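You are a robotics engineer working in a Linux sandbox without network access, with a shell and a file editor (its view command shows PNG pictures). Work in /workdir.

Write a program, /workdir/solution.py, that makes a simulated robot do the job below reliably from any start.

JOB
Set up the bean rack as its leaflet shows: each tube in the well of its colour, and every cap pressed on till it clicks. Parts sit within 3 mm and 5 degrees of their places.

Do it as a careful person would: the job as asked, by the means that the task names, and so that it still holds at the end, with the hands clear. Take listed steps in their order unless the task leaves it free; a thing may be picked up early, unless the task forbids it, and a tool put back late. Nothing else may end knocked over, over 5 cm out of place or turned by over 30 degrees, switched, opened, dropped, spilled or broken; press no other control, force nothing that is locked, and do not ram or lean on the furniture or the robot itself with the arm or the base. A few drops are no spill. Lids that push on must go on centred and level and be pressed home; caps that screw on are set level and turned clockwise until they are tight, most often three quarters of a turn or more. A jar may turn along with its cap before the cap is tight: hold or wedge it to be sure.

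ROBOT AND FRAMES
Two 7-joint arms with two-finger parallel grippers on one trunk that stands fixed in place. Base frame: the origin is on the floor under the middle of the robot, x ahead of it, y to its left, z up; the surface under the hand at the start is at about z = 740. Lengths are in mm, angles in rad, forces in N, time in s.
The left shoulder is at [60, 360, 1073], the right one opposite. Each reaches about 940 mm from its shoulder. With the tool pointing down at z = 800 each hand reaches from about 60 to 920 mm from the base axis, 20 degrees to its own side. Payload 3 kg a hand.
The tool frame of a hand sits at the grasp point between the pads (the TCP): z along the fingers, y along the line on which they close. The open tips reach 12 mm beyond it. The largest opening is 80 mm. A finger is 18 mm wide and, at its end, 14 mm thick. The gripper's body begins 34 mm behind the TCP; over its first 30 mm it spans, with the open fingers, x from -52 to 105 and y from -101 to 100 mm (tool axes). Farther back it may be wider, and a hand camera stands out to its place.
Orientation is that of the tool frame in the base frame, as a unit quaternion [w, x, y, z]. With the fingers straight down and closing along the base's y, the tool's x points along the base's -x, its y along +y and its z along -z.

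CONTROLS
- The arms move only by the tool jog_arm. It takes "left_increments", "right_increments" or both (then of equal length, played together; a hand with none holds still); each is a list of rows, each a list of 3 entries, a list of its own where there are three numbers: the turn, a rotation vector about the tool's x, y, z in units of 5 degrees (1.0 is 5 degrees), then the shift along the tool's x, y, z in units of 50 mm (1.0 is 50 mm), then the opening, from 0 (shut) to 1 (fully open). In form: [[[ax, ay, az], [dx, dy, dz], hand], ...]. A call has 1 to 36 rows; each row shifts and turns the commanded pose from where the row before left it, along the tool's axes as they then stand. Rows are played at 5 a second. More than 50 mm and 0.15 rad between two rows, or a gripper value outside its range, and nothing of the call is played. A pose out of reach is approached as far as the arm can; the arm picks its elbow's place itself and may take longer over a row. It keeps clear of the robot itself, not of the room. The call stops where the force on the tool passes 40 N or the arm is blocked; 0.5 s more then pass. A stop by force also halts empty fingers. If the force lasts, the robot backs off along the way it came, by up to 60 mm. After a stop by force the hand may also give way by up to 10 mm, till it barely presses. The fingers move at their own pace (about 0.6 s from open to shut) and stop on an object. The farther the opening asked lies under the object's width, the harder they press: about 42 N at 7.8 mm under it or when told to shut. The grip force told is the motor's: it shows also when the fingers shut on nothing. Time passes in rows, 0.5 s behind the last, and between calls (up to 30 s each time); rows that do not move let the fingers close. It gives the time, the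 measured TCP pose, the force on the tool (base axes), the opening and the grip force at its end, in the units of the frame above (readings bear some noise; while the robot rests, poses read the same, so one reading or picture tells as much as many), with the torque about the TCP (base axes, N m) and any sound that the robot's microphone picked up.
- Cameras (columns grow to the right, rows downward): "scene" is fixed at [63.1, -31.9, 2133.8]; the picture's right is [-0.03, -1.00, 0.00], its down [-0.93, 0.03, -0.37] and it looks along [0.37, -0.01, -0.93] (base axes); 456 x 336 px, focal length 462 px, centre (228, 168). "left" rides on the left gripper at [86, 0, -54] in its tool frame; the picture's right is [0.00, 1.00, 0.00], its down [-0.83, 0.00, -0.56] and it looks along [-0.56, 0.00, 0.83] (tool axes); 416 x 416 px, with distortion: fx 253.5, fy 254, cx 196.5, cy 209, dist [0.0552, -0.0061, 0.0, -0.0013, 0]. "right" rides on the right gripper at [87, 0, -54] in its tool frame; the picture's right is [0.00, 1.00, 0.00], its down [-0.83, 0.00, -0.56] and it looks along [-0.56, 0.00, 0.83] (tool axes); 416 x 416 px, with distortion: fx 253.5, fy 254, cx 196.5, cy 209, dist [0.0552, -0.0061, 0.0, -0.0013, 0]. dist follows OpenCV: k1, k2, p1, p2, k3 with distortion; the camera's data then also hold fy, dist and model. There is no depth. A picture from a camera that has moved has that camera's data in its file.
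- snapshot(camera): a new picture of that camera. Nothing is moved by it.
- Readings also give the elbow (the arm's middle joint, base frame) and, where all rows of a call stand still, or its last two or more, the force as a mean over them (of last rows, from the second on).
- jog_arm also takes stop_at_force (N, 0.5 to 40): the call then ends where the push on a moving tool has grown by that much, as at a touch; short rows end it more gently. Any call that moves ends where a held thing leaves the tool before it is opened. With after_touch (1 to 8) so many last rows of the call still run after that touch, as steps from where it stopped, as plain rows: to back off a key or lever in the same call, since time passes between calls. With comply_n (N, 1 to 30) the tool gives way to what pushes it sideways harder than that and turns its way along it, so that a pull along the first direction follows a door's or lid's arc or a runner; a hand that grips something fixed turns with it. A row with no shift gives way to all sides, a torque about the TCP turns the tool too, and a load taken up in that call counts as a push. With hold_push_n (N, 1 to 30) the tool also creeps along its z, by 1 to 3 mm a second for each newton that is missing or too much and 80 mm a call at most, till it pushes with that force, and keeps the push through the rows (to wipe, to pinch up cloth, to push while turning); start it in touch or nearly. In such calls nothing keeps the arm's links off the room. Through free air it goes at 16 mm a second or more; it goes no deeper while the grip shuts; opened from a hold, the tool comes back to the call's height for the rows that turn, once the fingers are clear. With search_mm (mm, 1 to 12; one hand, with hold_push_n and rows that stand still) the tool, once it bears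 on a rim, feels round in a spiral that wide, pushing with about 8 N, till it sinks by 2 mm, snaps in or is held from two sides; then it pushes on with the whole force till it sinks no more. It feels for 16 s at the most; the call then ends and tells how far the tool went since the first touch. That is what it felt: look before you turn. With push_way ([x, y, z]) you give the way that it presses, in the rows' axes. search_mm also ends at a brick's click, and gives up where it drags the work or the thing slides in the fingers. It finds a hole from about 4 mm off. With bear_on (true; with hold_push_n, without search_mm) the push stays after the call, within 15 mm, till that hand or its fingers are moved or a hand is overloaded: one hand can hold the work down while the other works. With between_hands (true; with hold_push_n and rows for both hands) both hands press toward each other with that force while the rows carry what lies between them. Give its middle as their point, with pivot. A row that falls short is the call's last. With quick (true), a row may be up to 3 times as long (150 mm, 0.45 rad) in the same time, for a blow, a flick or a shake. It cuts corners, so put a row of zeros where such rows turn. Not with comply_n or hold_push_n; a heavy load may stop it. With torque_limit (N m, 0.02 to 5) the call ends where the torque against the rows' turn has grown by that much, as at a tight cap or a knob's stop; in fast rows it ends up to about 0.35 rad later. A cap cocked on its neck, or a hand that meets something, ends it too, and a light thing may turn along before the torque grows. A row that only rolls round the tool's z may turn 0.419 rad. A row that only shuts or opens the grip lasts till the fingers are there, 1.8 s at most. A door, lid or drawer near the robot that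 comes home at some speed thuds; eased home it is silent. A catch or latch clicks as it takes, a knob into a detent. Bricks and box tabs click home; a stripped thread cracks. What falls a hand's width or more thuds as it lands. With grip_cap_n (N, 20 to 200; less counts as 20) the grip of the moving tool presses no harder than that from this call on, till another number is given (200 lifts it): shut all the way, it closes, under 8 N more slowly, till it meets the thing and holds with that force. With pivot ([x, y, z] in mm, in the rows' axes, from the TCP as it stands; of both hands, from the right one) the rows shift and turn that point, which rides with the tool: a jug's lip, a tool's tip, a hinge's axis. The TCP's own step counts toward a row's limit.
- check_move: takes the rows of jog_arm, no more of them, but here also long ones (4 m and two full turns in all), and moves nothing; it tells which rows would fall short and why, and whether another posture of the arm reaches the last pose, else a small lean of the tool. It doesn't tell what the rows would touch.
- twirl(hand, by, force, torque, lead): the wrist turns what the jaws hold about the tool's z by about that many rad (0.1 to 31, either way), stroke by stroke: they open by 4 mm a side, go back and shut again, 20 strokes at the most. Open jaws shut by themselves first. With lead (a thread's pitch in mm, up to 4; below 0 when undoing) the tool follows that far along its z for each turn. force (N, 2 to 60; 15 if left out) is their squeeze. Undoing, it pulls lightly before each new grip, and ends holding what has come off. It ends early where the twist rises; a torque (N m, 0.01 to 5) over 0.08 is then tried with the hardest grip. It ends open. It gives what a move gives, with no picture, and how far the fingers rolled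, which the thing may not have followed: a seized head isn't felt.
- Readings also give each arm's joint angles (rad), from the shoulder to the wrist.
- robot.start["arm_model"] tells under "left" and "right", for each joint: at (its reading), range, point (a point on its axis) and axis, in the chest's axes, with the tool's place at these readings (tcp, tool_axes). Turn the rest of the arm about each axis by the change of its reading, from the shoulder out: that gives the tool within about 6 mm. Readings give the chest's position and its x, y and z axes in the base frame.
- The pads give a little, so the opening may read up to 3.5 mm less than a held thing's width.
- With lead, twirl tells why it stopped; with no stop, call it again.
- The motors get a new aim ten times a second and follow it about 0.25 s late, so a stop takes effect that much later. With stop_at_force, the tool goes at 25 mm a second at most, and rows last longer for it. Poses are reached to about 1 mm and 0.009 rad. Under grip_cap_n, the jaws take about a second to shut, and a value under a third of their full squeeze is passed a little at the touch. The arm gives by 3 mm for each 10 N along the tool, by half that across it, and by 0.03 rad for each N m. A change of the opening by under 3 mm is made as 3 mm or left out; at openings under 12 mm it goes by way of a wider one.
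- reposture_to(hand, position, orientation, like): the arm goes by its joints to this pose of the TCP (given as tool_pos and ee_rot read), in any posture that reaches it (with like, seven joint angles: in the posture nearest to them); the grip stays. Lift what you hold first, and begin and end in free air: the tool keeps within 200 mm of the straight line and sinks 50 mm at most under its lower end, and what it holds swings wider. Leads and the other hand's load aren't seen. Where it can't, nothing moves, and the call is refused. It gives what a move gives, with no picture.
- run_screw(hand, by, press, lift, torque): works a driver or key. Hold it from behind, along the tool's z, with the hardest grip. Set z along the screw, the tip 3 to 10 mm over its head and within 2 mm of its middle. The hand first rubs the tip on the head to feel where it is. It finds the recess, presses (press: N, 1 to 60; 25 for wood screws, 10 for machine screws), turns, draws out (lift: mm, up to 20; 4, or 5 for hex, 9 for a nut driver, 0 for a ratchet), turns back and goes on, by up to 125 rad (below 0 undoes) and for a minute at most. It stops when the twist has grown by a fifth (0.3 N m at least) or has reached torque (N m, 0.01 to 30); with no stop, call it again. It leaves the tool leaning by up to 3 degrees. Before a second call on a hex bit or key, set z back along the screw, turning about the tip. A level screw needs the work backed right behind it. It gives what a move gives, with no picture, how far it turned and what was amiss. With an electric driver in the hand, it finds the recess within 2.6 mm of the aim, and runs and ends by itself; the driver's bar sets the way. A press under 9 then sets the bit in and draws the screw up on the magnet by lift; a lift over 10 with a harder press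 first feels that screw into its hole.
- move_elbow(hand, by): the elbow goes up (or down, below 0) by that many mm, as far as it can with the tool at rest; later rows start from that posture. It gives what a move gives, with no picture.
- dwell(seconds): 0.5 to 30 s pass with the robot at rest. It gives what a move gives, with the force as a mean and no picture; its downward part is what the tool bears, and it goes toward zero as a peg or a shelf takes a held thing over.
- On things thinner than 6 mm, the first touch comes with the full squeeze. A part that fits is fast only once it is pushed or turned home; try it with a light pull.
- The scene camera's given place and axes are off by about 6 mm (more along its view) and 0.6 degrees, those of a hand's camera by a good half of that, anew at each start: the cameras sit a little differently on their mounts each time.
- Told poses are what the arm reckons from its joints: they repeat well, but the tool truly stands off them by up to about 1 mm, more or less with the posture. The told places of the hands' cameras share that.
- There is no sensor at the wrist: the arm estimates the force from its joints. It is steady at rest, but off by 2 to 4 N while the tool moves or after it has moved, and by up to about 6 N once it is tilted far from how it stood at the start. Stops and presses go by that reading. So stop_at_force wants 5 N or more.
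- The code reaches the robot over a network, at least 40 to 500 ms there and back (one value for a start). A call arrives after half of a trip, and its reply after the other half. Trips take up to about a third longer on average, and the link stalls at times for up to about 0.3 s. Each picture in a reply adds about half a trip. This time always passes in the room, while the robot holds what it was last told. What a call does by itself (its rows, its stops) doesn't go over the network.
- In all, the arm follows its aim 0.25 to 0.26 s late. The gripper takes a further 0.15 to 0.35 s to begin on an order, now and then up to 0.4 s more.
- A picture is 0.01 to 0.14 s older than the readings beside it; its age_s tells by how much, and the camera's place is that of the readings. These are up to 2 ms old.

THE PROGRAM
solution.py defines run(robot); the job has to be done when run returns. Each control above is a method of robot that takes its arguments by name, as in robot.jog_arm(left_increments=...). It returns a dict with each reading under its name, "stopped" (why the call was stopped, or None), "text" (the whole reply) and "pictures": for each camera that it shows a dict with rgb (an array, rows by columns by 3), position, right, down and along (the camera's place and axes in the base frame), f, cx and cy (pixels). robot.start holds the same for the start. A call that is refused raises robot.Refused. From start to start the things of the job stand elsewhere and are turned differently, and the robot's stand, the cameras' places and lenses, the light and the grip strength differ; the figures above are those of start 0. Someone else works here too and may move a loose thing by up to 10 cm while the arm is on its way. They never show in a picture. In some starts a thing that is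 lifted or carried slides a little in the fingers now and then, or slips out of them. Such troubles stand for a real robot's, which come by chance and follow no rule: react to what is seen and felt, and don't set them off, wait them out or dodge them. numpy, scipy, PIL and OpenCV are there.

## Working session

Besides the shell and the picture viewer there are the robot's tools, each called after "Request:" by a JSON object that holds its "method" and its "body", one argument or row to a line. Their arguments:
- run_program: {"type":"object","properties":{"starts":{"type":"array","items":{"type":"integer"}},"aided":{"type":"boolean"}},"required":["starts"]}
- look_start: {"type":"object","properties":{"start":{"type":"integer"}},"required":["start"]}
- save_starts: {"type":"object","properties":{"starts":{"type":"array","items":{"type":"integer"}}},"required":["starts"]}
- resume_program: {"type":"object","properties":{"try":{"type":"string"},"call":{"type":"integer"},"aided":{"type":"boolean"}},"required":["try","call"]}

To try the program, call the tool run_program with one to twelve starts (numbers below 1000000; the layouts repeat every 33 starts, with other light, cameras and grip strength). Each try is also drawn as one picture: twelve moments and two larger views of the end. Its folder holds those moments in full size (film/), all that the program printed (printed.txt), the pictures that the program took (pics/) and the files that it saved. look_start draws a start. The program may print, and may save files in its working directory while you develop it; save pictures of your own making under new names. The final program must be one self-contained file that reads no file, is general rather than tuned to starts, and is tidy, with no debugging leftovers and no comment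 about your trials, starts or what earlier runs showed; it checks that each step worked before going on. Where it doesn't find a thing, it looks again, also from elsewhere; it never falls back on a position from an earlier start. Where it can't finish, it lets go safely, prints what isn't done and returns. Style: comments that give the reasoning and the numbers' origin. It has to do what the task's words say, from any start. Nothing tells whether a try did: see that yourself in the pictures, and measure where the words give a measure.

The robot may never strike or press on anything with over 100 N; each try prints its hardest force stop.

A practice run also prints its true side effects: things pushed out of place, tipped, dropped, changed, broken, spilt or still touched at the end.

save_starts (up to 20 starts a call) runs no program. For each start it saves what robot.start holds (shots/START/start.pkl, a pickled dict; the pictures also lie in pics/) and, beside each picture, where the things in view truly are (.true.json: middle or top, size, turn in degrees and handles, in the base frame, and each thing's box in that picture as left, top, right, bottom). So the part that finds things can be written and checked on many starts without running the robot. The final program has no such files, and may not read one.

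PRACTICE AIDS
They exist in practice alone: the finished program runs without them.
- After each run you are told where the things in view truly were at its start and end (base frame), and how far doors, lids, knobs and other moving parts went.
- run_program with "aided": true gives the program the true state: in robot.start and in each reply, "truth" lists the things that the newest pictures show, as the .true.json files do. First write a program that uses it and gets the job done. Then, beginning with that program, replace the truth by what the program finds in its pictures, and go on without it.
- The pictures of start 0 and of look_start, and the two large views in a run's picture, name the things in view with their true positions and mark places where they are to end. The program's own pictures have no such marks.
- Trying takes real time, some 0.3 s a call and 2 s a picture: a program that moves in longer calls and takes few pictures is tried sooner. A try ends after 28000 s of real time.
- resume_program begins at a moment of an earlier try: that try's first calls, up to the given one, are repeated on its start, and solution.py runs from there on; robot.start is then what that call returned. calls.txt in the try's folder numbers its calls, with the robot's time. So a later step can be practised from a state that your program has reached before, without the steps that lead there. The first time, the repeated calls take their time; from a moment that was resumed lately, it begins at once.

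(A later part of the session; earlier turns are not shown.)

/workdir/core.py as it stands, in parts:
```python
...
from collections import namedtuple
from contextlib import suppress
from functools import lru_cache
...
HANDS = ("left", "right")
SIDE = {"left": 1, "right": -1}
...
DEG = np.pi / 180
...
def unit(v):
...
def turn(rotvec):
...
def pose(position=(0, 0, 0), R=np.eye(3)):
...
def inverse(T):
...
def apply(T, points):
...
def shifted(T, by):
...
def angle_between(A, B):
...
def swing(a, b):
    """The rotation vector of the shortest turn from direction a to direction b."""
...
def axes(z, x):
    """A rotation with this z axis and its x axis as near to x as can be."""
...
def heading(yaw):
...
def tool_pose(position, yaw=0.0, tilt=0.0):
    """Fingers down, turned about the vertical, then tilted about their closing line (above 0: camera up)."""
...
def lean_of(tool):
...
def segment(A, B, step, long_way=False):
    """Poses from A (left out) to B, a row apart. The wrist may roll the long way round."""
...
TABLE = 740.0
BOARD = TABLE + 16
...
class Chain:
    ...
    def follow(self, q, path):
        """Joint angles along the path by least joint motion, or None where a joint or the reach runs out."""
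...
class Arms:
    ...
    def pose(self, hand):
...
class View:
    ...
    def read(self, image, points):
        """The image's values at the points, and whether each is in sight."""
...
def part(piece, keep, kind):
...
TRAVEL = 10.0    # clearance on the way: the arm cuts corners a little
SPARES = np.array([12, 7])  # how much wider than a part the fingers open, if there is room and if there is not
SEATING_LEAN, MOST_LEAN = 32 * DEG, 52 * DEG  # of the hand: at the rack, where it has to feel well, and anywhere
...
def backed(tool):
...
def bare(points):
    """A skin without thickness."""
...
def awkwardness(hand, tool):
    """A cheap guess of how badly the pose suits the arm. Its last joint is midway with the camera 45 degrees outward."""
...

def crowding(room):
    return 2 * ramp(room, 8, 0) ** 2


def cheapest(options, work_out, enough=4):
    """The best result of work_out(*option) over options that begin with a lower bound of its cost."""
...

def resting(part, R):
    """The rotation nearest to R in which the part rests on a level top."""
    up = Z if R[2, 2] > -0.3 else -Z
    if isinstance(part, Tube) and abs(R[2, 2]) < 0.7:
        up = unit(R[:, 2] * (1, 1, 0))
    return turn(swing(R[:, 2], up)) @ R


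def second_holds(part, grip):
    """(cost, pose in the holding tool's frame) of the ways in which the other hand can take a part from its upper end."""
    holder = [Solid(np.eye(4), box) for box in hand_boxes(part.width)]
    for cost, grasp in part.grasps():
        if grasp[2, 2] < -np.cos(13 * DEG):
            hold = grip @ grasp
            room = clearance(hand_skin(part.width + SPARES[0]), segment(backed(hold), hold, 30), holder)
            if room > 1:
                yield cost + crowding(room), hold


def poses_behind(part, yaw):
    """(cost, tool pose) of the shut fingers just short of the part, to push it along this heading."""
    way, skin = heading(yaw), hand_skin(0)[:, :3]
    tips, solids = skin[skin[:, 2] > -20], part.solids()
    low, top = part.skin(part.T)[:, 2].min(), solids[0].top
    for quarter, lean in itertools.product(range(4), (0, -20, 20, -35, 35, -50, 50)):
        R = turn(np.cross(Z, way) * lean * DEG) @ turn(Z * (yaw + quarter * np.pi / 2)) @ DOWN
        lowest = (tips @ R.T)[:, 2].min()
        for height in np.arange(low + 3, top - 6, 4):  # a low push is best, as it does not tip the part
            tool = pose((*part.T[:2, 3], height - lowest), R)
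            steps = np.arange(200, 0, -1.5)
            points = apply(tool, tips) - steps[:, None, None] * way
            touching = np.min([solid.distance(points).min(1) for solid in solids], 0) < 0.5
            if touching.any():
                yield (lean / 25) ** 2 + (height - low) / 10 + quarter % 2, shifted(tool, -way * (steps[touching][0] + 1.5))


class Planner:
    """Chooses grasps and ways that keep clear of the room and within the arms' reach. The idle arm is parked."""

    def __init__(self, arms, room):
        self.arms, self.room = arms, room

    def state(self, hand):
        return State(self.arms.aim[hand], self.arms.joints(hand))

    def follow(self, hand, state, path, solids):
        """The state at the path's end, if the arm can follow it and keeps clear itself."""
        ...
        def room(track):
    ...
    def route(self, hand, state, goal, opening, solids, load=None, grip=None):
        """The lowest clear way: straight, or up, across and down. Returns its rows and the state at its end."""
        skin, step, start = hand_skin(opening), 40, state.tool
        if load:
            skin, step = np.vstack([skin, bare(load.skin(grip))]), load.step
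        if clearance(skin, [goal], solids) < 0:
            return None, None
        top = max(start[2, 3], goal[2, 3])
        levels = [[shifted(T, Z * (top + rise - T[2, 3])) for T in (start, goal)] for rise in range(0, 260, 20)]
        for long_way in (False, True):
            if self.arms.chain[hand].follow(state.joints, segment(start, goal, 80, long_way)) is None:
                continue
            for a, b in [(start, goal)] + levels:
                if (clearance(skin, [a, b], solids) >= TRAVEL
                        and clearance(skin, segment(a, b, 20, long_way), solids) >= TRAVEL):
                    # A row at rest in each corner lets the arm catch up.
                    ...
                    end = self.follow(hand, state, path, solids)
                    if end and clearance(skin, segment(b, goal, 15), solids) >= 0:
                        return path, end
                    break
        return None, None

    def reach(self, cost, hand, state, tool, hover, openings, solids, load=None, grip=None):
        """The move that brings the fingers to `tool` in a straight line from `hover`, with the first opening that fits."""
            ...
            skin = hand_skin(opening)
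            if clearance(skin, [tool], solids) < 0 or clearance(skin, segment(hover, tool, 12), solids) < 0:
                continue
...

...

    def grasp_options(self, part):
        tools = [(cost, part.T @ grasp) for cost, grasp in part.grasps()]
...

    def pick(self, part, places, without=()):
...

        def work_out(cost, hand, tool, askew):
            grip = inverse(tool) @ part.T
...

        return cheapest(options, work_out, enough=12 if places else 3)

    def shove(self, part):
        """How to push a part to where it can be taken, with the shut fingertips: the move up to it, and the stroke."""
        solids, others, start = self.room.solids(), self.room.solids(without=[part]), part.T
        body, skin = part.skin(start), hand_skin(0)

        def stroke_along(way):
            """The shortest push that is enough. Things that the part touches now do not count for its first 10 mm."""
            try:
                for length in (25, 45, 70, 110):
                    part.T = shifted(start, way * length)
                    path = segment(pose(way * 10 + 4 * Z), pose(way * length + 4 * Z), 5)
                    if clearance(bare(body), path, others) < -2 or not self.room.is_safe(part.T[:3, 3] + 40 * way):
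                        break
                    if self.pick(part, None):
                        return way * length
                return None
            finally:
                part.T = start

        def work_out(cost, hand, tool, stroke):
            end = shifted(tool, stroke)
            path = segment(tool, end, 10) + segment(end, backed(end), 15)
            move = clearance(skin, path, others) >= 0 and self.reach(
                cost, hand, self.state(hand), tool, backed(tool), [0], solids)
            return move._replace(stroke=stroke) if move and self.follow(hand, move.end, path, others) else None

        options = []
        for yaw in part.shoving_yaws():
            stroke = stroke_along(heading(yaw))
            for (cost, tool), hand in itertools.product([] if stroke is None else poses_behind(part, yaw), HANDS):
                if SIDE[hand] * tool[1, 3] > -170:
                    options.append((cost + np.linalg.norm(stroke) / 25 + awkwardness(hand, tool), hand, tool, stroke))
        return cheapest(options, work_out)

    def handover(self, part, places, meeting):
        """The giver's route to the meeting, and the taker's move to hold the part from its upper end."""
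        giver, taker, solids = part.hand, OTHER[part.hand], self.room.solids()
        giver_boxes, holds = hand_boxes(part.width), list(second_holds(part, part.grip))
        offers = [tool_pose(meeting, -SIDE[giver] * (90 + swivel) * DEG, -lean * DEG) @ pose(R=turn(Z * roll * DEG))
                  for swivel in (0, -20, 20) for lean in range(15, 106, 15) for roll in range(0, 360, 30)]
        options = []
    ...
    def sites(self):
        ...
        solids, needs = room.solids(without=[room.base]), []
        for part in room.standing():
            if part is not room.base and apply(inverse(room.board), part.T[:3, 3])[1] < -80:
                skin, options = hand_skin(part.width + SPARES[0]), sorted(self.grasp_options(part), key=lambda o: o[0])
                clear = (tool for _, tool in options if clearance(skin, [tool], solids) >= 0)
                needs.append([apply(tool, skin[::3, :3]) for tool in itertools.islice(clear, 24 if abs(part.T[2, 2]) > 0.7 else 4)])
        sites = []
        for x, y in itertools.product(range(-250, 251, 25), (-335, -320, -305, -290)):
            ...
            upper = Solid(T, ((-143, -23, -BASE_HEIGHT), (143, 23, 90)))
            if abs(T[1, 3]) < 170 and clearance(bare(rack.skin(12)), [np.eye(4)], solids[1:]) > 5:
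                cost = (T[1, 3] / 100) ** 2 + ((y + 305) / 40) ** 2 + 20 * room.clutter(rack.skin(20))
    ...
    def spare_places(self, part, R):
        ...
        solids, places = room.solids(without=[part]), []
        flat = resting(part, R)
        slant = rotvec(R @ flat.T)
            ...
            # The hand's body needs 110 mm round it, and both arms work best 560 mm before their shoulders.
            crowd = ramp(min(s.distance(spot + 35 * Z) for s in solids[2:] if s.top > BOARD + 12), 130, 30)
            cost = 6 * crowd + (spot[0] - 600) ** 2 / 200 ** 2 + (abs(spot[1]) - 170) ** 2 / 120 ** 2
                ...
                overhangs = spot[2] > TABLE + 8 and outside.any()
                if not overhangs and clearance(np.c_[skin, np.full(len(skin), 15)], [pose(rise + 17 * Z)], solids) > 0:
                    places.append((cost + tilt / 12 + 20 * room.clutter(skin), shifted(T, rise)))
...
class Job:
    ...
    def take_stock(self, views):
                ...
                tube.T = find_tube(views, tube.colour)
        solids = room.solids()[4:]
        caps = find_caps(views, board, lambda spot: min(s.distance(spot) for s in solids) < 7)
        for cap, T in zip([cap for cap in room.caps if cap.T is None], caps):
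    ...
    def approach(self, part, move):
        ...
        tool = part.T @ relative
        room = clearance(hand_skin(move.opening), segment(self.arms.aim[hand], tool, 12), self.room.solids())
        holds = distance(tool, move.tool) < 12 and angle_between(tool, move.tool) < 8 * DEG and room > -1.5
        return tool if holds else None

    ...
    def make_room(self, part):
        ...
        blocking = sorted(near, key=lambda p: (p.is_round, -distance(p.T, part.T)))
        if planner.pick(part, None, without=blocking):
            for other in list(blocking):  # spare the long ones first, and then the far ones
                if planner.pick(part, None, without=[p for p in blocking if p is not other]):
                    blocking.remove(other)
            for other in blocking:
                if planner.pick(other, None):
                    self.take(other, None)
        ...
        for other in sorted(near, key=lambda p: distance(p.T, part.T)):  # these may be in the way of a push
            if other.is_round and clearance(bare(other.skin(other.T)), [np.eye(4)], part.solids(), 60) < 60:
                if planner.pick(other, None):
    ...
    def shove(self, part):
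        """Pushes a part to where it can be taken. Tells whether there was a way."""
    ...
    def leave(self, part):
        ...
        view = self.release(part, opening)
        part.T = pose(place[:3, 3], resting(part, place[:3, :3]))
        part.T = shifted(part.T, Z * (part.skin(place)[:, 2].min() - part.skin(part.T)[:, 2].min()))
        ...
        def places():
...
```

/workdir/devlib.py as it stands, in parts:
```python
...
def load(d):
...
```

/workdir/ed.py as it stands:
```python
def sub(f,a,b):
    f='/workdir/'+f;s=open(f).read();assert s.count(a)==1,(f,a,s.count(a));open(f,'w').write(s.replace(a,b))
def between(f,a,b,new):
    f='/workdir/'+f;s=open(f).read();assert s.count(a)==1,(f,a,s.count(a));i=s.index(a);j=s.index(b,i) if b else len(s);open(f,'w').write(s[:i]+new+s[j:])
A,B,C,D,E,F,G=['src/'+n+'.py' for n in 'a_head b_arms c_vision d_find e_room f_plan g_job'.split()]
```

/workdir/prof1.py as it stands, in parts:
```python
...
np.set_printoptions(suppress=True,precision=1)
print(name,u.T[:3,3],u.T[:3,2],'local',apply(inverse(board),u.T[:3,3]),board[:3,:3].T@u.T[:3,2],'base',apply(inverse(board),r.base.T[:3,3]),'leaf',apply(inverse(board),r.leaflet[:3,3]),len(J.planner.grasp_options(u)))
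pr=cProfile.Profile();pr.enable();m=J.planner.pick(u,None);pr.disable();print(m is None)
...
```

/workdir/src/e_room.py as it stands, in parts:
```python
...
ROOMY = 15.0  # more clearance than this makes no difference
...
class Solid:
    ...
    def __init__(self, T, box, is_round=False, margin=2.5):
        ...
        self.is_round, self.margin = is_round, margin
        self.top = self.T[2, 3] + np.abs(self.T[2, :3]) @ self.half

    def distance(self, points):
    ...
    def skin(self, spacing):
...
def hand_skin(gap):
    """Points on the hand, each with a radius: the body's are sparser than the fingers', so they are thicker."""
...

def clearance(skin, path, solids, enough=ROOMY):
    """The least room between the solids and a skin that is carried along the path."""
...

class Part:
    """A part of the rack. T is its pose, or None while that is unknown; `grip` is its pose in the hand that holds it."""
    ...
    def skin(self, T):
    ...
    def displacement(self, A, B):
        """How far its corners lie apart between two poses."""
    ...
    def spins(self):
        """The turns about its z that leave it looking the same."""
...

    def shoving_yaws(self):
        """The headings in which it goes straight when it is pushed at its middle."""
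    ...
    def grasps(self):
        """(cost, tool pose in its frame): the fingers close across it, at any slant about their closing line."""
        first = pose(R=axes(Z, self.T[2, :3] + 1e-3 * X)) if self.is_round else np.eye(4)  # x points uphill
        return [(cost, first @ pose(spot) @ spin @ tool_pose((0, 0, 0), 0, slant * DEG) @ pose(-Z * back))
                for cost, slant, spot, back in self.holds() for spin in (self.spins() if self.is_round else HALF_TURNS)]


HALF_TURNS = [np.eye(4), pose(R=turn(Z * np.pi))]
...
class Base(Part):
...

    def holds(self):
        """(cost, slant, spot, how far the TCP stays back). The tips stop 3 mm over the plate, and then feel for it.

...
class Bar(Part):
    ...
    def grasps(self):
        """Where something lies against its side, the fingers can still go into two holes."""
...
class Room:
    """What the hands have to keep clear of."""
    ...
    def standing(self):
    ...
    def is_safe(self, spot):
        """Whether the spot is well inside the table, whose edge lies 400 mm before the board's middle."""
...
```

```bash
cd /workdir && cp bak/src_ctx6/*.py src/ && cat > e1.py <<'E'
from ed import *
sub(E,'''        self.top = self.T[2, 3] + np.abs(self.T[2, :3]) @ self.half
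''','''        extent = np.abs(self.T[:3, :3]) @ self.half
        self.low, self.high = self.T[:3, 3] - extent, self.T[:3, 3] + extent
''')
between(E,'def clearance(skin, path','class Part:','''def carried(skin, poses):
    poses = np.reshape(poses, (-1, 4, 4))
    return skin[:, :3] @ poses[:, :3, :3].transpose(0, 2, 1) + poses[:, None, :3, 3]


def gaps(skin, path, solids, within):
    """The room between a skin that is carried along the path and each solid that may come within so many mm."""
    points, radii = carried(skin, path).reshape(-1, 3), np.tile(skin[:, 3], len(path))
    columns = np.ascontiguousarray(points.T)
    low, high, thickness = columns.min(1), columns.max(1), radii.max()
    for solid in solids:
        slack = within + thickness + solid.margin
        if np.maximum(solid.low - high, low - solid.high).max() < slack:
            near = ((columns > solid.low[:, None] - slack) & (columns < solid.high[:, None] + slack)).all(0)
            if near.any():
                yield (solid.distance(points[near]) - radii[near]).min()


def clearance(skin, path, solids, enough=ROOMY):
    return min([enough, *gaps(skin, path, solids, enough)])


def is_clear(skin, path, solids, room=0.0):
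    return all(gap >= room for gap in gaps(skin, path, solids, room))


def fitting(skin, options, solids):
    """Those of the (cost, pose) options in which the skin is clear of the solids, the cheapest first."""
    options = sorted(options, key=lambda option: option[0])
    few, left = skin[::11], np.arange(len(options))
    points = carried(few, [T for _, T in options])
    for solid in solids:  # a few of the points rule out most poses at little cost
        left = left[(solid.distance(points[left]) >= few[:, 3]).all(1)]
    return (options[k] for k in left if is_clear(skin, [options[k][1]], solids))


''')
sub(F,"solids[0].top","solids[0].high[2]")
sub(F,"s.top > BOARD","s.high[2] > BOARD")
sub(F,"if clearance(skin, [goal], solids) < 0:","if not is_clear(skin, [goal], solids):")
sub(F,'''                if (clearance(skin, [a, b], solids) >= TRAVEL
                        and clearance(skin, segment(a, b, 20, long_way), solids) >= TRAVEL):''','''                if is_clear(skin, [a, b], solids, TRAVEL) and is_clear(skin, segment(a, b, 20, long_way), solids, TRAVEL):''')
sub(F,"if end and clearance(skin, segment(b, goal, 15), solids) >= 0:","if end and is_clear(skin, segment(b, goal, 15), solids):")
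sub(F,"if clearance(skin, [tool], solids) < 0 or clearance(skin, segment(hover, tool, 12), solids) < 0:","if not (is_clear(skin, [tool], solids) and is_clear(skin, segment(hover, tool, 12), solids)):")
sub(F,"move = clearance(skin, path, others) >= 0 and self.reach(","move = is_clear(skin, path, others) and self.reach(")
sub(F,"if clearance(bare(body), path, others) < -2 or not","if not is_clear(bare(body), path, others, -2) or not")
sub(F,"clearance(bare(rack.skin(12)), [np.eye(4)], solids[1:]) > 5:","is_clear(bare(rack.skin(12)), [np.eye(4)], solids[1:], 5):")
sub(F,"clearance(np.c_[skin, np.full(len(skin), 15)], [pose(rise + 17 * Z)], solids) > 0:","is_clear(bare(skin), [pose(rise + 17 * Z)], solids, 15):")
between(F,"    def grasp_options(self, part):","        def work_out(cost, hand, tool, askew)",'''    def grasp_options(self, part, solids, spare=SPARES[1]):
        """(cost, tool pose) of the grasps that have room, the cheapest first within each width."""
        by_span = {}
        for cost, grasp in part.grasps():
            tool = part.T @ grasp
            if lean_of(tool) < MOST_LEAN:
                by_span.setdefault(part.span(grasp), []).append((cost + (lean_of(tool) / (25 * DEG)) ** 2, tool))
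        for span, options in by_span.items():
            yield from fitting(hand_skin(span + spare), options, solids)

    def pick(self, part, places, without=()):
        """How to take a part, if possible so that the same hand can bring it to one of the places."""
        solids, options = self.room.solids(without), []
        for (cost, tool), hand in itertools.product(self.grasp_options(part, solids), HANDS):
            # Whether the part can be put straight in its place shows in its slant; else it has to change hands.
            askew = tool[:3, 2] @ part.T[:3, 2] > -np.cos(SEATING_LEAN)
            if SIDE[hand] * tool[1, 3] > -170:  # beyond this the parked arm is in the way
                options.append((cost + 6 * askew + awkwardness(hand, tool), hand, tool, askew))

''')
between(F,"                skin, options = hand_skin(part.width + SPARES[0]), sorted(","        sites = []",'''                best = itertools.islice(self.grasp_options(part, solids, SPARES[0]), 24 if abs(part.T[2, 2]) > 0.7 else 4)
                needs.append([apply(tool, hand_skin(part.width + SPARES[0])[::3, :3]) for _, tool in best])
''')
sub(G,"if other.is_round and clearance(bare(other.skin(other.T)), [np.eye(4)], part.solids(), 60) < 60:","if other.is_round and not is_clear(bare(other.skin(other.T)), [np.eye(4)], part.solids(), 60):")
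sub(G,'''        room = clearance(hand_skin(move.opening), segment(self.arms.aim[hand], tool, 12), self.room.solids())
        holds = distance(tool, move.tool) < 12 and angle_between(tool, move.tool) < 8 * DEG and room > -1.5
''','''        holds = distance(tool, move.tool) < 12 and angle_between(tool, move.tool) < 8 * DEG and is_clear(
            hand_skin(move.opening), segment(self.arms.aim[hand], tool, 12), self.room.solids(), -1.5)
''')
E
python3 e1.py; grep -n "\.top" src/*.py; sed -i 's/len(J.planner.grasp_options(u))/len(list(J.planner.grasp_options(u,r.solids())))/' prof1.py; OMP_NUM_THREADS=1 python3 prof1.py 90 v | cut -c1-130; OMP_NUM_THREADS=1 python3 simcase.py 90,91,92,95,94,82
```

```text
purple tube [491.2 -91.2 753.4] [-0. -1. -0.] local [ 141.  -149.1   -0.3] [ 1.  0. -0.] base [ 175.2 -291.7    5.7] leaf [296. 17
True
         267078 function calls in 0.379 seconds

   Ordered by: cumulative time
   List reduced from 79 to 12 due to restriction <12>

   ncalls  tottime  percall  cumtime  percall filename:lineno(function)
        1    0.001    0.001    0.379    0.379 /workdir/core.py:1309(pick)
        1    0.016    0.016    0.378    0.378 /workdir/core.py:1299(grasp_options)
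        1    0.045    0.045    0.288    0.288 /workdir/core.py:1008(grasps)
     6720    0.032    0.000    0.123    0.000 /workdir/core.py:89(tool_pose)
    20161    0.010    0.000    0.113    0.000 /workdir/core.py:33(turn)
    20161    0.099    0.000    0.099    0.000 {Rodrigues}
    26910    0.031    0.000    0.083    0.000 /workdir/core.py:41(pose)
      280    0.015    0.000    0.079    0.000 /workdir/core.py:997(spins)
     8250    0.012    0.000    0.042    0.000 /workdir/core.py:100(lean_of)
        1    0.002    0.002    0.031    0.031 /workdir/core.py:949(fitting)


24!! 19s e308 ROOM(pur) cap:Ry-0l0 LEAVE >y90l0 @641,100 ROOM(pur) ROOM(pur)  the purple tube is out of reach|ABORT
25!! 16s e375 ROOM(yel) ROOM(yel)  the yellow tube is out of reach|ABORT
26!! 14s e308 ROOM(pur) ROOM(pur)  the purple tube is out of reach|ABORT
29!! 9s e311 ROOM(gui) SHOVEly-59l0 ROOM(gui) red:Ly-149l11 LEAVE >y-59l12 @639,250 ROOM(gui) gre:Ly-57l0 LEAVE >y-57l0 @579,200 ROOM(gui) ROOM(gui)  the guide bar is out of reach|ABORT
28! 11s e449 ROOM(yel) SHOVEry6l0 yel:Ly-84l24 LEAVE >y-84l24 @640,150 yel:Ly-84l0 [y-90l45]Ry90l45 R >y90l1 
16 1s e406 gui:Ly-0l12 >y180l9 
```

```bash
cd /workdir && cat t20.py; ls data/*.png | tail; cat > plan_pic.py <<'E'
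from simcase import *
def pic(r,name):
    im=np.full((420,520,3),230,np.uint8);B=inverse(r.board)
    def px(p): l=apply(B,p);return np.c_[260+l[:,0]*.5,190-l[:,1]*.5].astype(np.int32)
    for s in r.solids()[1:]:
        if s.half.max()<400: cv2.polylines(im,[cv2.convexHull(px(s.skin(8)))],True,(0,0,0),1)
    u=[p for p in r.parts if p.name==name][0]
    cv2.fillPoly(im,[cv2.convexHull(px(u.skin(u.T)))],(0,0,255))
    for h in(1,-1): cv2.circle(im,tuple(px(np.array([[260,360*h,740]]))[0].tolist()),4,(255,0,0),-1)
    return im
if __name__=='__main__':
    ims=[]
    for n in map(int,sys.argv[1].split(',')):
        board,leaflet,wood,parts,name,s=pickle.load(open(f'data/case_{n}.pkl','rb'))
        r=Room();r.board,r.leaflet=board,leaflet
        for p in r.parts: p.T,p.hand,p.grip,p.seated=parts[p.name]
        ims.append(pic(r,name))
    cv2.imwrite('tmp_plan.png',np.vstack([np.hstack(ims[:2]),np.hstack(ims[2:4])]))
E
python3 plan_pic.py 90,91,92,95
```

```text
from devlib import *
from mont import mont
# where did the named part lie at the last survey: best view, and save the room for the planner
cases=[a.split(':') for a in sys.argv[2:]];ims=[]
for n,name in cases:
    d=glob.glob(f'runs/{sys.argv[1]}_start{n}')[0];L=load(d)['log']
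    txt=open(d+'/dbg.txt').read();m=[x for x in re.finditer(r'#(\d+) t\d+ make_room '+name,txt)];call=int(m[min(1,len(m)-1)].group(1))
    i=max(k for k,l in enumerate(L) if l['call']<=call);j=min(k for k,l in enumerate(L) if l['call']>call)
    r=room_of(L[j]);u=[p for p in r.parts if p.name.startswith(name)][0]
    V=[mk(l) for l in L[i-15:i+1]];r.board=find_board(V);r.leaflet=find_leaflet(V,r.board);r.wood=wood_plan(V,TABLE)
    pickle.dump((r.board,r.leaflet,r.wood,L[j]['parts'],u.name,int(n)),open(f'data/case_{n}.pkl','wb'))
    v=max(V,key=lambda v:v.read(v.free,u.T[:3,3])[1]*v.scale(u.T[:3,3]))
    t=get(L[L.index(next(l for l in L[i-15:i+1] if np.allclose(l['tool'],v.tool)))]['truth'],'oak' if u is r.bar else name.split()[0]+' bean') if 0 else ''
    print(n,u.T[:3,3],u.T[:3,2]*100,u.T[:3,0]*100)
    ims.append(crop(draw(v,[(u.outline,u.T)],1.5),v,u.T[:3,3],170,1.5))
mont(ims,'m.png',4,1)ls: cannot access 'data/*.png': No such file or directory
```

View /workdir/tmp_plan.png

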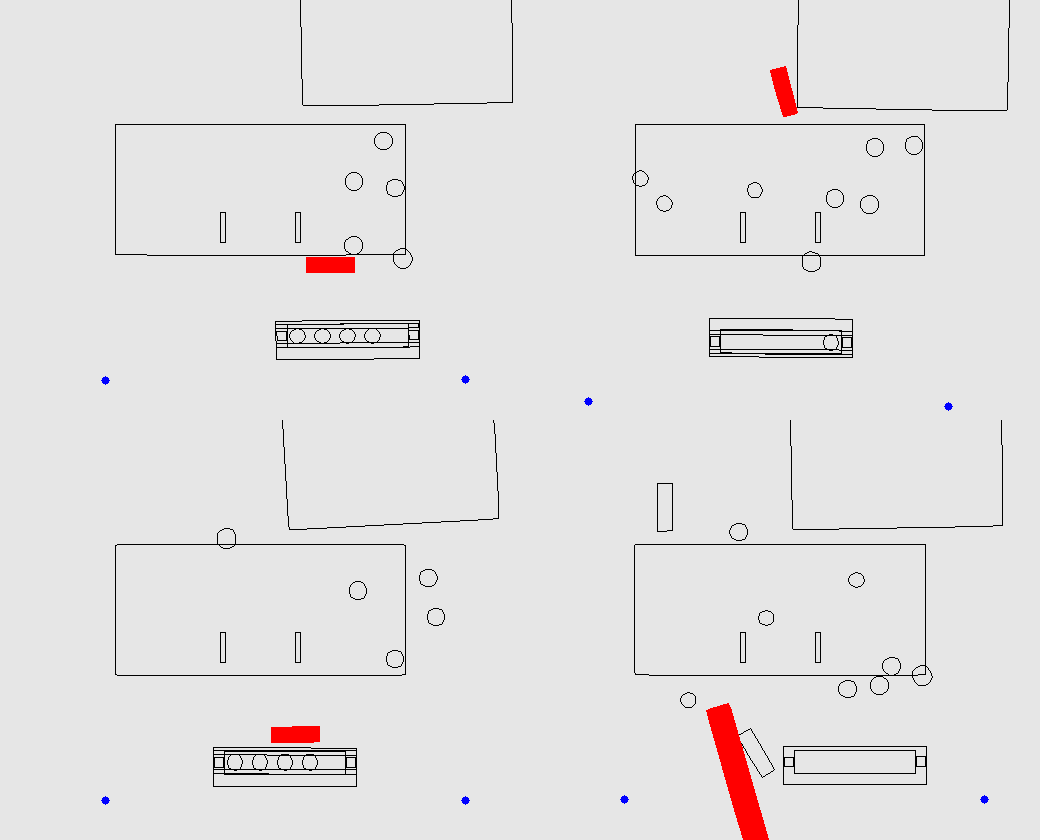

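```bash
cd /workdir && cat > e2.py <<'E'
from ed import *
between(F,"def poses_behind(part, yaw):","class Planner:",'''def poses_behind(part, way):
    """(cost, tool pose) of the shut fingers just short of the part, to push it this way."""
    skin, body, solids = hand_skin(0)[:, :3], part.skin(part.T), part.solids()
    tips, low, top = skin[skin[:, 2] > -20], body[:, 2].min(), body[:, 2].max()
    steps = ((part.T[:3, 3] - body) @ way).max() + np.arange(45, -20, -1.5)
    for quarter, lean, aside in itertools.product(range(4), (0, -20, 20, -35, 35, -50, 50), (0, -25, 25)):
        R = turn((np.cross(Z, way) * lean + way * aside) * DEG) @ turn(Z * quarter * np.pi / 2) @ axes(-Z, way)
        lowest = (tips @ R.T)[:, 2].min()
        for height in np.arange(low + 3, min(top - 6, low + 24), 4):  # a low push does not tip the part
            tool = pose((*part.T[:2, 3], height - lowest), R)
            points = apply(tool, tips) - steps[:, None, None] * way
            touching = np.min([solid.distance(points).min(1) for solid in solids], 0) < 0.5
            if touching.any():
                cost = (lean / 25) ** 2 + (aside / 15) ** 2 + (height - low) / 10 + quarter % 2
                yield cost, shifted(tool, -way * (steps[touching][0] + 1.5))


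@contextmanager
def imagined(part, by):
    """Lets the part count as shifted for a while."""
    true, part.T = part.T, shifted(part.T, by)
    try:
        yield
    finally:
        part.T = true


''')
sub(A,"from contextlib import suppress","from contextlib import contextmanager, suppress")
between(F,"    def shove(self, part):","    def handover(self",'''    def shove(self, part):
        """How to push a part with the shut fingertips to where it can be taken, in one stroke or as the first of two."""
        room, ways = self.room, [heading(yaw) for yaw in part.shoving_yaws()]
        others, skin = room.solids(without=[part]), hand_skin(0)
        behind = lru_cache(maxsize=None)(lambda k: list(poses_behind(part, ways[k])))

        def offset(plan):
            return sum((ways[k] * length for k, length in plan), np.zeros(3))

        def longer(plan):
            """The plans with one more stroke that the part has room for. What it touches does not count for 10 mm."""
            body = bare(part.skin(shifted(part.T, offset(plan) + 4 * Z)))
            for k, way in enumerate(ways):
                for length in (25, 45, 70, 110, 160, 220):
                    if (abs(way @ offset(plan)) > 1 or not room.is_safe(part.T[:3, 3] + offset(plan) + way * (length + 40))
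                            or not is_clear(body, segment(pose(way * 10), pose(way * length), 5), others, -2)):
                        break
                    yield plan + ((k, length),)

        @lru_cache(maxsize=None)
        def last_move(plan):
            before, stroke = offset(plan[:-1]), offset(plan[-1:])
            ends = [(cost, shifted(tool, before + stroke)) for cost, tool in behind(plan[-1][0])]
            with imagined(part, before):
                solids = room.solids()

            def work_out(cost, hand, end):
                tool = shifted(end, -stroke)
                path = segment(tool, end, 10) + segment(end, backed(end), 15)
                move = is_clear(skin, path, others) and self.reach(
                    cost, hand, self.state(hand), tool, backed(tool), [0], solids)
                return move._replace(stroke=stroke) if move and self.follow(hand, move.end, path, others) else None

            return cheapest([(cost + awkwardness(hand, end), hand, end) for cost, end in fitting(skin, ends, others)
                             for hand in HANDS if has_room(hand, end) and has_room(hand, shifted(end, -stroke))], work_out, 2)

        def helps(plan):
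            with imagined(part, offset(plan)):
                return self.pick(part, None, enough=1)

        singles = list(longer(()))
        doubles = (double for single in singles if last_move(single) for double in longer(single))
        for plans in (singles, doubles):
            for plan in sorted(plans, key=lambda plan: sum(length for _, length in plan)):
                if helps(plan) and last_move(plan):
                    return last_move(plan[:1])
        return None

''')
sub(F,'''def crowding(room):''','''def has_room(hand, tool):
    """Whether the pose is far enough from the other arm, which is parked."""
    return SIDE[hand] * tool[1, 3] > -170


def crowding(room):''')
sub(F,"if SIDE[hand] * tool[1, 3] > -170:  # beyond this the parked arm is in the way","if has_room(hand, tool):")
sub(F,"def pick(self, part, places, without=()):","def pick(self, part, places, without=(), enough=12):")
sub(F,"return cheapest(options, work_out, enough=12 if places else 3)","return cheapest(options, work_out, enough)")
sub(F,'''        by_span = {}
        for cost, grasp in part.grasps():
            tool = part.T @ grasp
            if lean_of(tool) < MOST_LEAN:
                by_span.setdefault(part.span(grasp), []).append((cost + (lean_of(tool) / (25 * DEG)) ** 2, tool))
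''','''        by_span = {}
        for cost, grasp in part.grasps():
            tool = part.T @ grasp
            if -tool[2, 2] > np.cos(MOST_LEAN):
                by_span.setdefault(part.span(grasp), []).append((cost + (lean_of(tool) / (25 * DEG)) ** 2, tool))
''')
sub(E,'''        return [(cost, first @ pose(spot) @ spin @ tool_pose((0, 0, 0), 0, slant * DEG) @ pose(-Z * back))
                for cost, slant, spot, back in self.holds() for spin in (self.spins() if self.is_round else HALF_TURNS)]
''','''        spins = np.array(self.spins())
        return [(cost, grasp) for cost, slant, spot, back in self.holds()
                for grasp in first @ pose(spot) @ spins @ tool_pose((0, 0, 0), 0, slant * DEG) @ pose(-Z * back)]
''')
s=open(G).read().replace("planner.pick(part, None, without=blocking)","planner.pick(part, None, blocking, enough=1)").replace("planner.pick(part, None, without=[p for p in blocking if p is not other])","planner.pick(part, None, [p for p in blocking if p is not other], enough=1)").replace("planner.pick(other, None)","planner.pick(other, None, enough=1)")
open(G,'w').write(s)
# settle
between(F,"def resting(part, R):","def second_holds","")
sub(E,'''    def shoving_yaws(self):''','''    def resting(self, R):
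        """The rotation nearest to R in which it rests on a level top."""
        return turn(swing(R[:, 2], Z if R[2, 2] > -0.3 else -Z)) @ R

    def settle(self):
        """If it seems to lie nearly level on the table or the board, it does so exactly."""
        T = pose(self.T[:3, 3], self.resting(self.T[:3, :3]))
        low = self.skin(T)[:, 2].min()
        rise = min(TABLE - low, BOARD - low, key=abs)
        if abs(rise) < 3.5 and self.displacement(T, self.T) < 3.5:
            self.T = shifted(T, Z * rise)

    def shoving_yaws(self):''')
sub(E,'''    def holds(self):
        """From an end, or''','''    def resting(self, R):
        return super().resting(R) if abs(R[2, 2]) > 0.7 else turn(swing(R[:, 2], unit(R[:, 2] * (1, 1, 0)))) @ R

    def holds(self):
        """From an end, or''')
sub(F,"flat = resting(part, R)","flat = part.resting(R)")
sub(G,"resting(part, place[:3, :3])","part.resting(place[:3, :3])")
sub(G,'''        solids = room.solids()[4:]
        caps''','''        for part in room.standing():
            if not part.seated and part is not base:
                part.settle()
        solids = room.solids()[4:]
        caps''')
sub('simcase.py',"        u=[p","        [p.settle() for p in r.standing() if not p.seated and p is not r.base]\n        u=[p")
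E
python3 e2.py; OMP_NUM_THREADS=1 python3 simcase.py 90,91,92,95,94,82,97,98
```

```text
24! 23s e308 ROOM(pur) SHOVEry-0l0 pur:Ry90l0 LEAVE >y90l0 @641,100 pur:Ly-90l0 [y-90l15]Ry105l75 <short> >y-105l0 
25!! 15s e375 ROOM(yel) ROOM(yel)  the yellow tube is out of reach|ABORT
26! 4s e421 ROOM(pur) SHOVEry-179l25 pur:Ry91l24 LEAVE >y91l24 @581,50 pur:Ly-89l0 [y-90l45]Ry90l45 R >y90l2 
29 0s e311 gui:Ry-164l0 >y90l0 
28! 4s e449 ROOM(yel) SHOVEry6l0 yel:Ly-84l24 LEAVE >y-84l24 @640,150 yel:Ly-84l0 [y-90l45]Ry90l45 R >y90l1 
16 1s e406 gui:Ly-0l12 >y180l9 
31! 1s e448 ROOM(gui) red:Ly178l12 LEAVE >y-92l12 @587,84 gui:Ly-179l30 >y-179l20 R 
[-0.8 -0.   0.6]
32 1s e414 gui:Ry3l0 >y0l0 
```

```bash
cd /workdir && cat t15.py; sed -n 30,60p devlib.py; sed -n 1,140p src/c_vision.py
```

```text
from devlib import *
from multiprocessing import Pool
def surveys_of(d):
    L=load(d)['log'];calls=[int(m) for m in re.findall(r'^#(\d+) t\d+ survey',open(d+'/dbg.txt').read(),re.M)]
    for c in calls:
        idx=[i for i,l in enumerate(L) if l['call']>c][:14]
        idx=list(itertools.takewhile(lambda i:L[i]['tag']=='tour',idx))
        if len(idx)>=10: yield c,[L[i] for i in idx],L[min(idx[-1]+1,len(L)-1)]
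class J(Job):
    def __init__(s,l,first):
        s.room=room_of(l);s.mounts=dict(l['mounts']);s.calibrated=not first
    def check_seats(s): pass
def one(d):
    out=[]
    for k,(c,ls,nxt) in enumerate(surveys_of(d)):
        j=J(ls[0],k==0);V=[]
        for l in ls:
            v=mk(l);v.mounts=j.mounts;V.append(v);p=j.room.held_by(l['hand'])
            if p: v.hide(p.skin(v.tool@p.grip))
        j.take_stock(V);tr=[]
        for l in ls:
            for t in l['truth'] or []:
                if not any(u['name']==t['name'] and np.linalg.norm(np.subtract(u['centre'],t['centre']))<10 for u in tr): tr.append(t)
        o=[]
        for p in j.room.parts:
            if p.seated or p.hand: continue
            if p.T is None: o.append(p.name[:3]+':None');continue
            c_=apply(p.T,{'bas':(0,-6,13.5),'gui':(0,0,-5)}.get(p.name[:3],(0,0,0)))
            t=min([t for t in tr if 'board' not in t['name']]+[dict(name='?',centre=np.zeros(3),tilt=0)],key=lambda t:np.linalg.norm(t['centre']-c_));e=c_-t['centre'];te=np.degrees(np.arccos(np.clip(p.T[2,2],-1,1)))-t['tilt']
            if np.linalg.norm(e)>3.5 or abs(te)>6: o.append(f"{p.name[:3]}:{t['name'][:5]}{t['centre']}T{t['tilt']} e{e} t{te:.0f}")
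        if o: out.append(f"{d[-2:]} #{c} "+' | '.join(o)+(' CAPS '+str([(t['centre'],t['tilt']) for t in get(tr,'tube cap')]) if any('cap:None' in x for x in o) else ''))
    return '\n'.join(out)
if __name__=='__main__':
    cv2.setNumThreads(1)
    for r in Pool(2).imap(one,sorted(glob.glob(sys.argv[1]))):
        if r: print(r.replace('.0,',',').replace('.0]',']'),flush=True)
    L=load(d)['log'];V=[]
    for l in L:
        p=dict(l['picture']);p['rgb']=cv2.imdecode(p['rgb'],1);V.append(View(p,l['hand'],l['tool'],l['gap'],l['mounts']))
    return L,V
def room_of(l):
    r=Room()
    for p in r.parts: p.T,p.hand,p.grip,p.seated=l['parts'][p.name]
    return r
def mk(l):
    p=dict(l['picture']);p['rgb']=cv2.imdecode(p['rgb'],1);return View(p,l['hand'],l['tool'],l['gap'],l['mounts'])
def crop(im,v,point,half,scale):
    u=(v.project(np.array(point))*scale).astype(int);im=cv2.copyMakeBorder(im,half,half,half,half,cv2.BORDER_CONSTANT)
    u=np.clip(u,0,416*scale).astype(int);return im[u[1]:u[1]+2*half,u[0]:u[0]+2*half]

# ---------------------------------------------------------------- pictures

def ramp(value, low, high):
    return np.clip((value - low) / (high - low), 0, 1)


def corners(box):
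    return np.array(list(itertools.product(*np.transpose(box))), float)


class View:
    """One picture of a hand camera, with the maps that the searches read."""

    def __init__(self, picture, hand, tool, gap, mounts):
        self.hand, self.tool, self.mounts = hand, tool, mounts
        self.told = pose(picture["position"], axes(picture["along"], np.array(picture["right"])))
        self.focal = np.array([picture["f"], picture.get("fy", picture["f"])])
        self.centre = np.array([picture["cx"], picture["cy"]])
        self.dist = np.array(picture.get("dist", np.zeros(5)), float)
        self.rgb = picture["rgb"].astype(np.float32)
        smooth = cv2.GaussianBlur(self.rgb, (0, 0), 0.8)
        hue, saturation, _ = cv2.split(cv2.cvtColor((smooth + 3) / 258, cv2.COLOR_RGB2HSV))
        self.light = np.log(smooth.mean(2) + 8)
        self.red, self.blue = np.log(smooth[..., 0] + 8), np.log(smooth[..., 2] + 8)
        self.paint = {name: ramp(np.abs((hue - middle + 180) % 360 - 180), spread + 3, spread - 3)
                      * ramp(saturation, least - 0.07, least + 0.03)
                      for name, (middle, spread, least) in PAINT.items()}
        self.wood = ramp(np.abs(hue - 32), 22, 16) * ramp(saturation, 0.2, 0.3) * ramp(saturation, 0.75, 0.68)
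        self.free = np.zeros(self.light.shape, np.float32)
        self.free[2:-2, 2:-2] = 1
        for box in hand_boxes(gap)[:6]:
            # 2 mm of margin, but none on the pads' side, where a held thing shows
            self.hide(apply(tool, corners(box + [[-2, 0, -1], [2, 0, 0]])))

    @property
    def camera(self):
        return self.told @ self.mounts[self.hand]

    def hide(self, points):
        """Takes the picture of a convex body out of use."""
        pixels = self.project(points, limit=3)
        pixels = pixels[np.isfinite(pixels).all(1)]
        if len(pixels):
            cv2.fillConvexPoly(self.free, cv2.convexHull(np.round(pixels).astype(np.int32)), 0)

    def project(self, points, limit=1.4):
        """Pixels of the points; not a number behind the camera and far outside the picture."""
        local = apply(inverse(self.camera), points)
        xy = local[..., :2] / np.where(local[..., 2:] > 10, local[..., 2:], np.nan)
        x, y = xy[..., 0], xy[..., 1]
        k1, k2, p1, p2, k3 = self.dist
        r2 = x * x + y * y
        r2 = np.where(r2 < limit ** 2, np.minimum(r2, 2), np.nan)
        scale = 1 + r2 * (k1 + r2 * (k2 + r2 * k3))
        bent = np.stack([x * scale + 2 * p1 * x * y + p2 * (r2 + 2 * x * x),
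                         y * scale + 2 * p2 * x * y + p1 * (r2 + 2 * y * y)], -1)
        return bent * self.focal + self.centre

    def on_level(self, pixel, height):
        """Where the pixel's ray meets a level plane."""
        K = np.array([[self.focal[0], 0, self.centre[0]], [0, self.focal[1], self.centre[1]], [0, 0, 1]])
        ray = self.camera[:3, :3] @ np.r_[cv2.undistortPoints(np.float64([[pixel]]), K, self.dist).ravel(), 1]
        return self.camera[:3, 3] + ray * (height - self.camera[2, 3]) / min(ray[2], -1e-3)

    def scale(self, point):
        """Pixels per mm at the point."""
        return self.focal[0] / np.linalg.norm(point - self.camera[:3, 3], axis=-1)

    def read(self, image, points):
        """The image's values at the points, and whether each is in sight."""
        pixels = self.project(points)
        return sample(image, pixels), sample(self.free, pixels) > 0.99


def sample(image, pixels):
    """Bilinear values; 0 outside the image."""
    flat = np.nan_to_num(pixels.reshape(-1, 2), nan=-9).astype(np.float32)
    rows = np.concatenate([flat, np.zeros((1024 - len(flat) % 1024, 2), np.float32)]).reshape(-1, 1024, 2)
    values = cv2.remap(image, rows, None, cv2.INTER_LINEAR).reshape((-1,) + image.shape[2:])
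    return values[:len(flat)].reshape(pixels.shape[:-1] + image.shape[2:])


# ---------------------------------------------------------------- outlines, and fitting them to edges
# An outline gives, for a camera at `eye` in the thing's frame, pieces (points, tangents, outward ways, kind).
# The kind says what the edge looks like going outward: "fall" gets darker, a colour's name leaves that colour,
# "any" is any change.

def ring(radius, z=0.0, count=24, x=0.0):
    way = np.array([heading(a) for a in (np.arange(count) + 0.5) * 2 * np.pi / count])
    return way * radius + (x, 0, z), np.cross(Z, way), way


def hole(x, radius, count=20):
    points, tangents, way = ring(radius, 0, count, x)
    return points, tangents, -way, "fall"


def rectangle(middle, half, counts):
    points, tangents, ways = [], [], []
    for (along, across), count, sign in itertools.product(((0, 1), (1, 0)), [counts], (-1, 1)):
        for t in np.linspace(-0.85, 0.85, count[along]):
            tangents.append(np.eye(3)[along])
            ways.append(np.eye(3)[across] * sign)
            points.append(middle + tangents[-1] * t * half[along] + ways[-1] * half[across])
    return np.array(points), np.array(tangents), np.array(ways)


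def part(piece, keep, kind):
    return piece[0][keep], piece[1][keep], piece[2][keep], kind


def faces(piece, eye):
    """Whether the side wall at each point is turned to the eye."""
    return ((eye - piece[0]) * piece[2]).sum(1) > 0


def flanks(eye, radius, heights, kind):
    """The two straight sides of a cylinder round z."""
    spread = np.arccos(min(1, radius / max(np.hypot(eye[0], eye[1]), 1e-6)))
    ways = np.repeat([heading(np.arctan2(eye[1], eye[0]) + s * spread) for s in (-1, 1)], len(heights), axis=0)
    piece = ways * radius + np.outer(np.tile(heights, 2), Z), np.tile(Z, (len(ways), 1)), ways
    return part(piece, np.full(len(ways), spread > 0.5), kind)


def plank_outline(half, holes, counts=(18, 4), kind="fall"):
    """Where a plank's side is in sight, its upper edge hardly shows, so that edge is left out."""
    edge = rectangle(np.zeros(3), half, counts)
    return lambda eye: holes + [part(edge, ~faces(edge, eye), kind)]


board_outline = plank_outline(BOARD_HALF, [], (30, 16), "any")
bar_outline = plank_outline(BAR_HALF, [hole(well_x(c), HOLE_RADIUS) for c in COLOURS]
                            + [hole(s * POST_X, PIN_HOLE_RADIUS, 8) for s in (-1, 1)])
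block_outline = plank_outline(BLOCK_HALF, [hole(well_x(c), WELL_RADIUS) for c in COLOURS])
LABELS = [rectangle(np.array([well_x(c), LABEL_Y, -WELL_DEPTH]), LABEL_HALF, (5, 3)) + (c,) for c in COLOURS]


def base_outline(eye):
    # From behind, the block hides the labels' inner edges.
```

```bash
cd /workdir && sed -n 140,281p src/c_vision.py
```

```text
    # From behind, the block hides the labels' inner edges.
    return block_outline(eye) + [part(p, (p[2][:, 1] < 0.5) | (eye[1] < 0.2 * eye[2]), p[3]) for p in LABELS]


def rack_outline(eye):
    """The base with the bar on it: the bar, and the labels where it does not hide them."""
    labels = [part(p, np.full(len(p[0]), eye[1] < 0.1 * eye[2]), p[3]) for p in LABELS]
    return labels + [(p[0] + BAR_SEAT[:3, 3],) + p[1:] for p in bar_outline(eye - BAR_SEAT[:3, 3])]


def tube_outline(colour, foil=False, in_rack=False):
    def outline(eye):
        lowest = 4 if in_rack else BAND[0]  # the bar's upper face lies 2 mm over a seated tube's middle
        pieces = [flanks(eye, TUBE_RADIUS, np.linspace(lowest + 4, BAND[1] - 4, 10), colour)]
        for z, way in zip(BAND, (-Z, Z)):
            points, tangents, radial = ring(TUBE_RADIUS, z, 32)
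            square_on = (unit(eye - points) * radial).sum(1) > 0.15
            pieces.append(part((points, tangents, np.tile(way, (32, 1))), square_on & (z >= lowest), colour))
        if foil and eye[2] > TUBE_HALF + 15:
            pieces.append(ring(FOIL_RADIUS, TUBE_HALF, 32) + ("any",))
        return pieces
    return outline


def cap_outline(eye):
    """The rim turned to the eye, the far rim where the wall is in sight, the flanks, and the bore's near side."""
    up = np.sign(eye[2])
    near, far = ring(CAP_RADIUS, up * CAP_HALF, 36), ring(CAP_RADIUS, -up * CAP_HALF, 36)
    points, tangents, ways = bore = ring(CAP_BORE, -CAP_HALF)
    return [part(near, ~faces(near, eye), "white"), part(near, faces(near, eye), "any" if up > 0 else "fall"),
            part(far, faces(far, eye), "white"), flanks(eye, CAP_RADIUS, (-5, 0, 5), "white"),
            part((points, tangents, -ways), faces(bore, eye) & (up < 0), "fall")]


def edge_strength(view, pixels, kind):
    """How much of an edge of this kind lies at each place of the search lines (0.5 px apart)."""
    slope = gaussian_filter1d(sample(view.rgb, pixels), 1.6, axis=1, order=1, mode="nearest") * 2
    if kind == "fall":
        return -slope.mean(2)
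    if kind == "white":  # against wood, blue falls the most; against the grey board, red does
        return np.maximum(-slope[..., 2], np.maximum(-slope[..., 0], slope[..., 0] - slope[..., 2]))
    strength = np.sqrt((slope ** 2).mean(2))
    if kind in PAINT:
        paint = np.pad(sample(view.paint[kind], pixels), ((0, 0), (6, 6)), "edge")
        strength *= np.clip(paint[:, :-12] - paint[:, 12:], 0, 1)
    return strength


def find_edges(view, outline, T, reach):
    """Looks across the outline, `reach` mm to either side.

    Returns for each point in sight: how it moves across its edge with a nudge of T (px), how far its edge lies
    (px) and whether one was found.
    """
    span = np.ceil(np.clip(reach * view.scale(T[:3, 3]), 1.5, 20))
    steps = np.arange(-span - 1, span + 1.1, 0.5)
    slopes, misses, found = [np.zeros((0, 6))], [np.zeros(0)], [np.zeros(0, bool)]
    for points, tangents, ways, kind in outline(inverse(T)[:3] @ view.camera[:, 3]):
        pixels, along, outward, *moved = view.project(apply(T, points + 0.1 * np.array(
            [0 * points, tangents, ways] + [0 * points + axis for axis in (X, Y, Z)])))
        normal = unit((along - pixels) @ [[0, 1], [-1, 0]])
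        normal *= np.sign(((outward - pixels) * normal).sum(1))[:, None]
        lines = pixels[:, None] + steps[:, None] * normal[:, None]
        clear = sample(view.free, lines) > 0.99
        seen = clear[:, np.abs(steps) <= 2].all(1)
        if not seen.any():
            continue
        strength = edge_strength(view, lines[seen], kind)
        inner = strength[:, 1:-1]
        peaks = (inner > strength[:, :-2]) & (inner >= strength[:, 2:]) & clear[seen][:, 1:-1]
        best = (inner * peaks / (1 + (steps[1:-1] / span) ** 2)).argmax(1)
        row = np.arange(len(best))
        before, top, after = (strength[row, best + k] for k in range(3))
        misses.append(steps[best + 1] + 0.25 * (before - after) / np.minimum(before - 2 * top + after, -1e-6))
        found.append(peaks[row, best] & (top > 2.5))
        shift = ((np.array(moved) - pixels) * normal).sum(2).T[seen] / 0.1
        slopes.append(np.hstack([shift, np.cross(points[seen], shift)]))
    return np.vstack(slopes), np.concatenate(misses), np.concatenate(found)


EDGE_NOISE = 0.5                                   # px; neighbouring points err alike
ARM_NOISE = np.diag([0.4] * 3 + [0.08 * DEG] * 3) ** 2  # how far one picture's told pose is off against another's
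FREE = np.array([30, 30, 30, 0.3, 0.3, 0.3])


def equations(edges, step, tolerance):
    """One picture's normal equations for a nudge, with stray edges weighted down."""
    slopes, misses, found = edges
    weights = found / (1 + ((misses - slopes @ step) / tolerance) ** 2) ** 2 / EDGE_NOISE ** 2
    H, g = slopes.T @ (slopes * weights[:, None]), slopes.T @ (weights * misses)
    fade = np.linalg.inv(np.eye(6) + H @ ARM_NOISE)
    return fade @ H, fade @ g


def fit(views, outline, start, slack=FREE, reaches=(8, 5, 3, 2, 1.5), frame=np.eye(4)):
    """Fits a pose, held to `start` within `slack` (shifts and turns in the axes of `frame`).

    Returns it, the share of its outline that lies on edges, and how many points of it were in sight.
    """
    scaled = np.kron(np.eye(2), frame[:3, :3].T @ start[:3, :3]) / np.asarray(slack, float)[:, None]
    T, prior = start, scaled.T @ scaled
    for reach in reaches:
        edges = [find_edges(view, outline, T, reach) for view in views]
        drift = inverse(start) @ T
        pull = -prior @ np.r_[drift[:3, 3], rotvec(drift[:3, :3])]
        step = np.zeros(6)
        for share in (1, 0.6, 0.4, 0.3):
            parts = [equations(e, step, max(0.9, share * reach * v.scale(T[:3, 3]))) for e, v in zip(edges, views)]
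            step = np.linalg.solve(prior + sum(H for H, _ in parts), pull + sum(g for _, g in parts))
        T = T @ nudge(step)
    hits = np.concatenate([found & (np.abs(misses - slopes @ step) < max(1.2, 0.5 * reach * view.scale(T[:3, 3])))
                           for view, (slopes, misses, found) in zip(views, edges)])
    return T, hits.sum() / max(len(hits), 1), len(hits)


def calibrate(views, things, mounts):
    """Finds how the cameras really sit on the hands, from things (outline, pose, slack) seen from many sides."""
    poses = [T for _, T, _ in things]
    slack = np.concatenate([[3] * 3 + [0.4 * DEG] * 3] * 2 + [s for _, _, s in things])
    total = np.zeros(len(slack))
    for reach in (8, 5, 3, 2, 2):
        A, b = np.diag(1 / slack ** 2), -total / slack ** 2
        for view, (k, (outline, _, _)) in itertools.product(views, enumerate(things)):
            edges = find_edges(view, outline, poses[k], reach)
            if edges[2].sum() < 40:
                continue
            # Moving the camera looks like moving the thing the other way.
            relative = inverse(poses[k]) @ view.camera
            R, p = relative[:3, :3], relative[:3, 3]
            link = np.zeros((6, len(slack)))
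            first = 6 * HANDS.index(view.hand)
            link[:, first:first + 6] = -np.block([[R, np.cross(p, R.T).T], [0 * R, R]])
            link[:, 12 + 6 * k:18 + 6 * k] = np.eye(6)
            H, g = equations(edges, np.zeros(6), max(1.2, 0.5 * reach * view.scale(poses[k][:3, 3])))
            A, b = A + link.T @ H @ link, b + link.T @ g
        step = np.linalg.solve(A, b)
        total += step
        for hand, change in zip(HANDS, step[:12].reshape(2, 6)):
            mounts[hand] = mounts[hand] @ nudge(change)
        poses = [T @ nudge(change) for T, change in zip(poses, step[12:].reshape(-1, 6))]
    return poses
```

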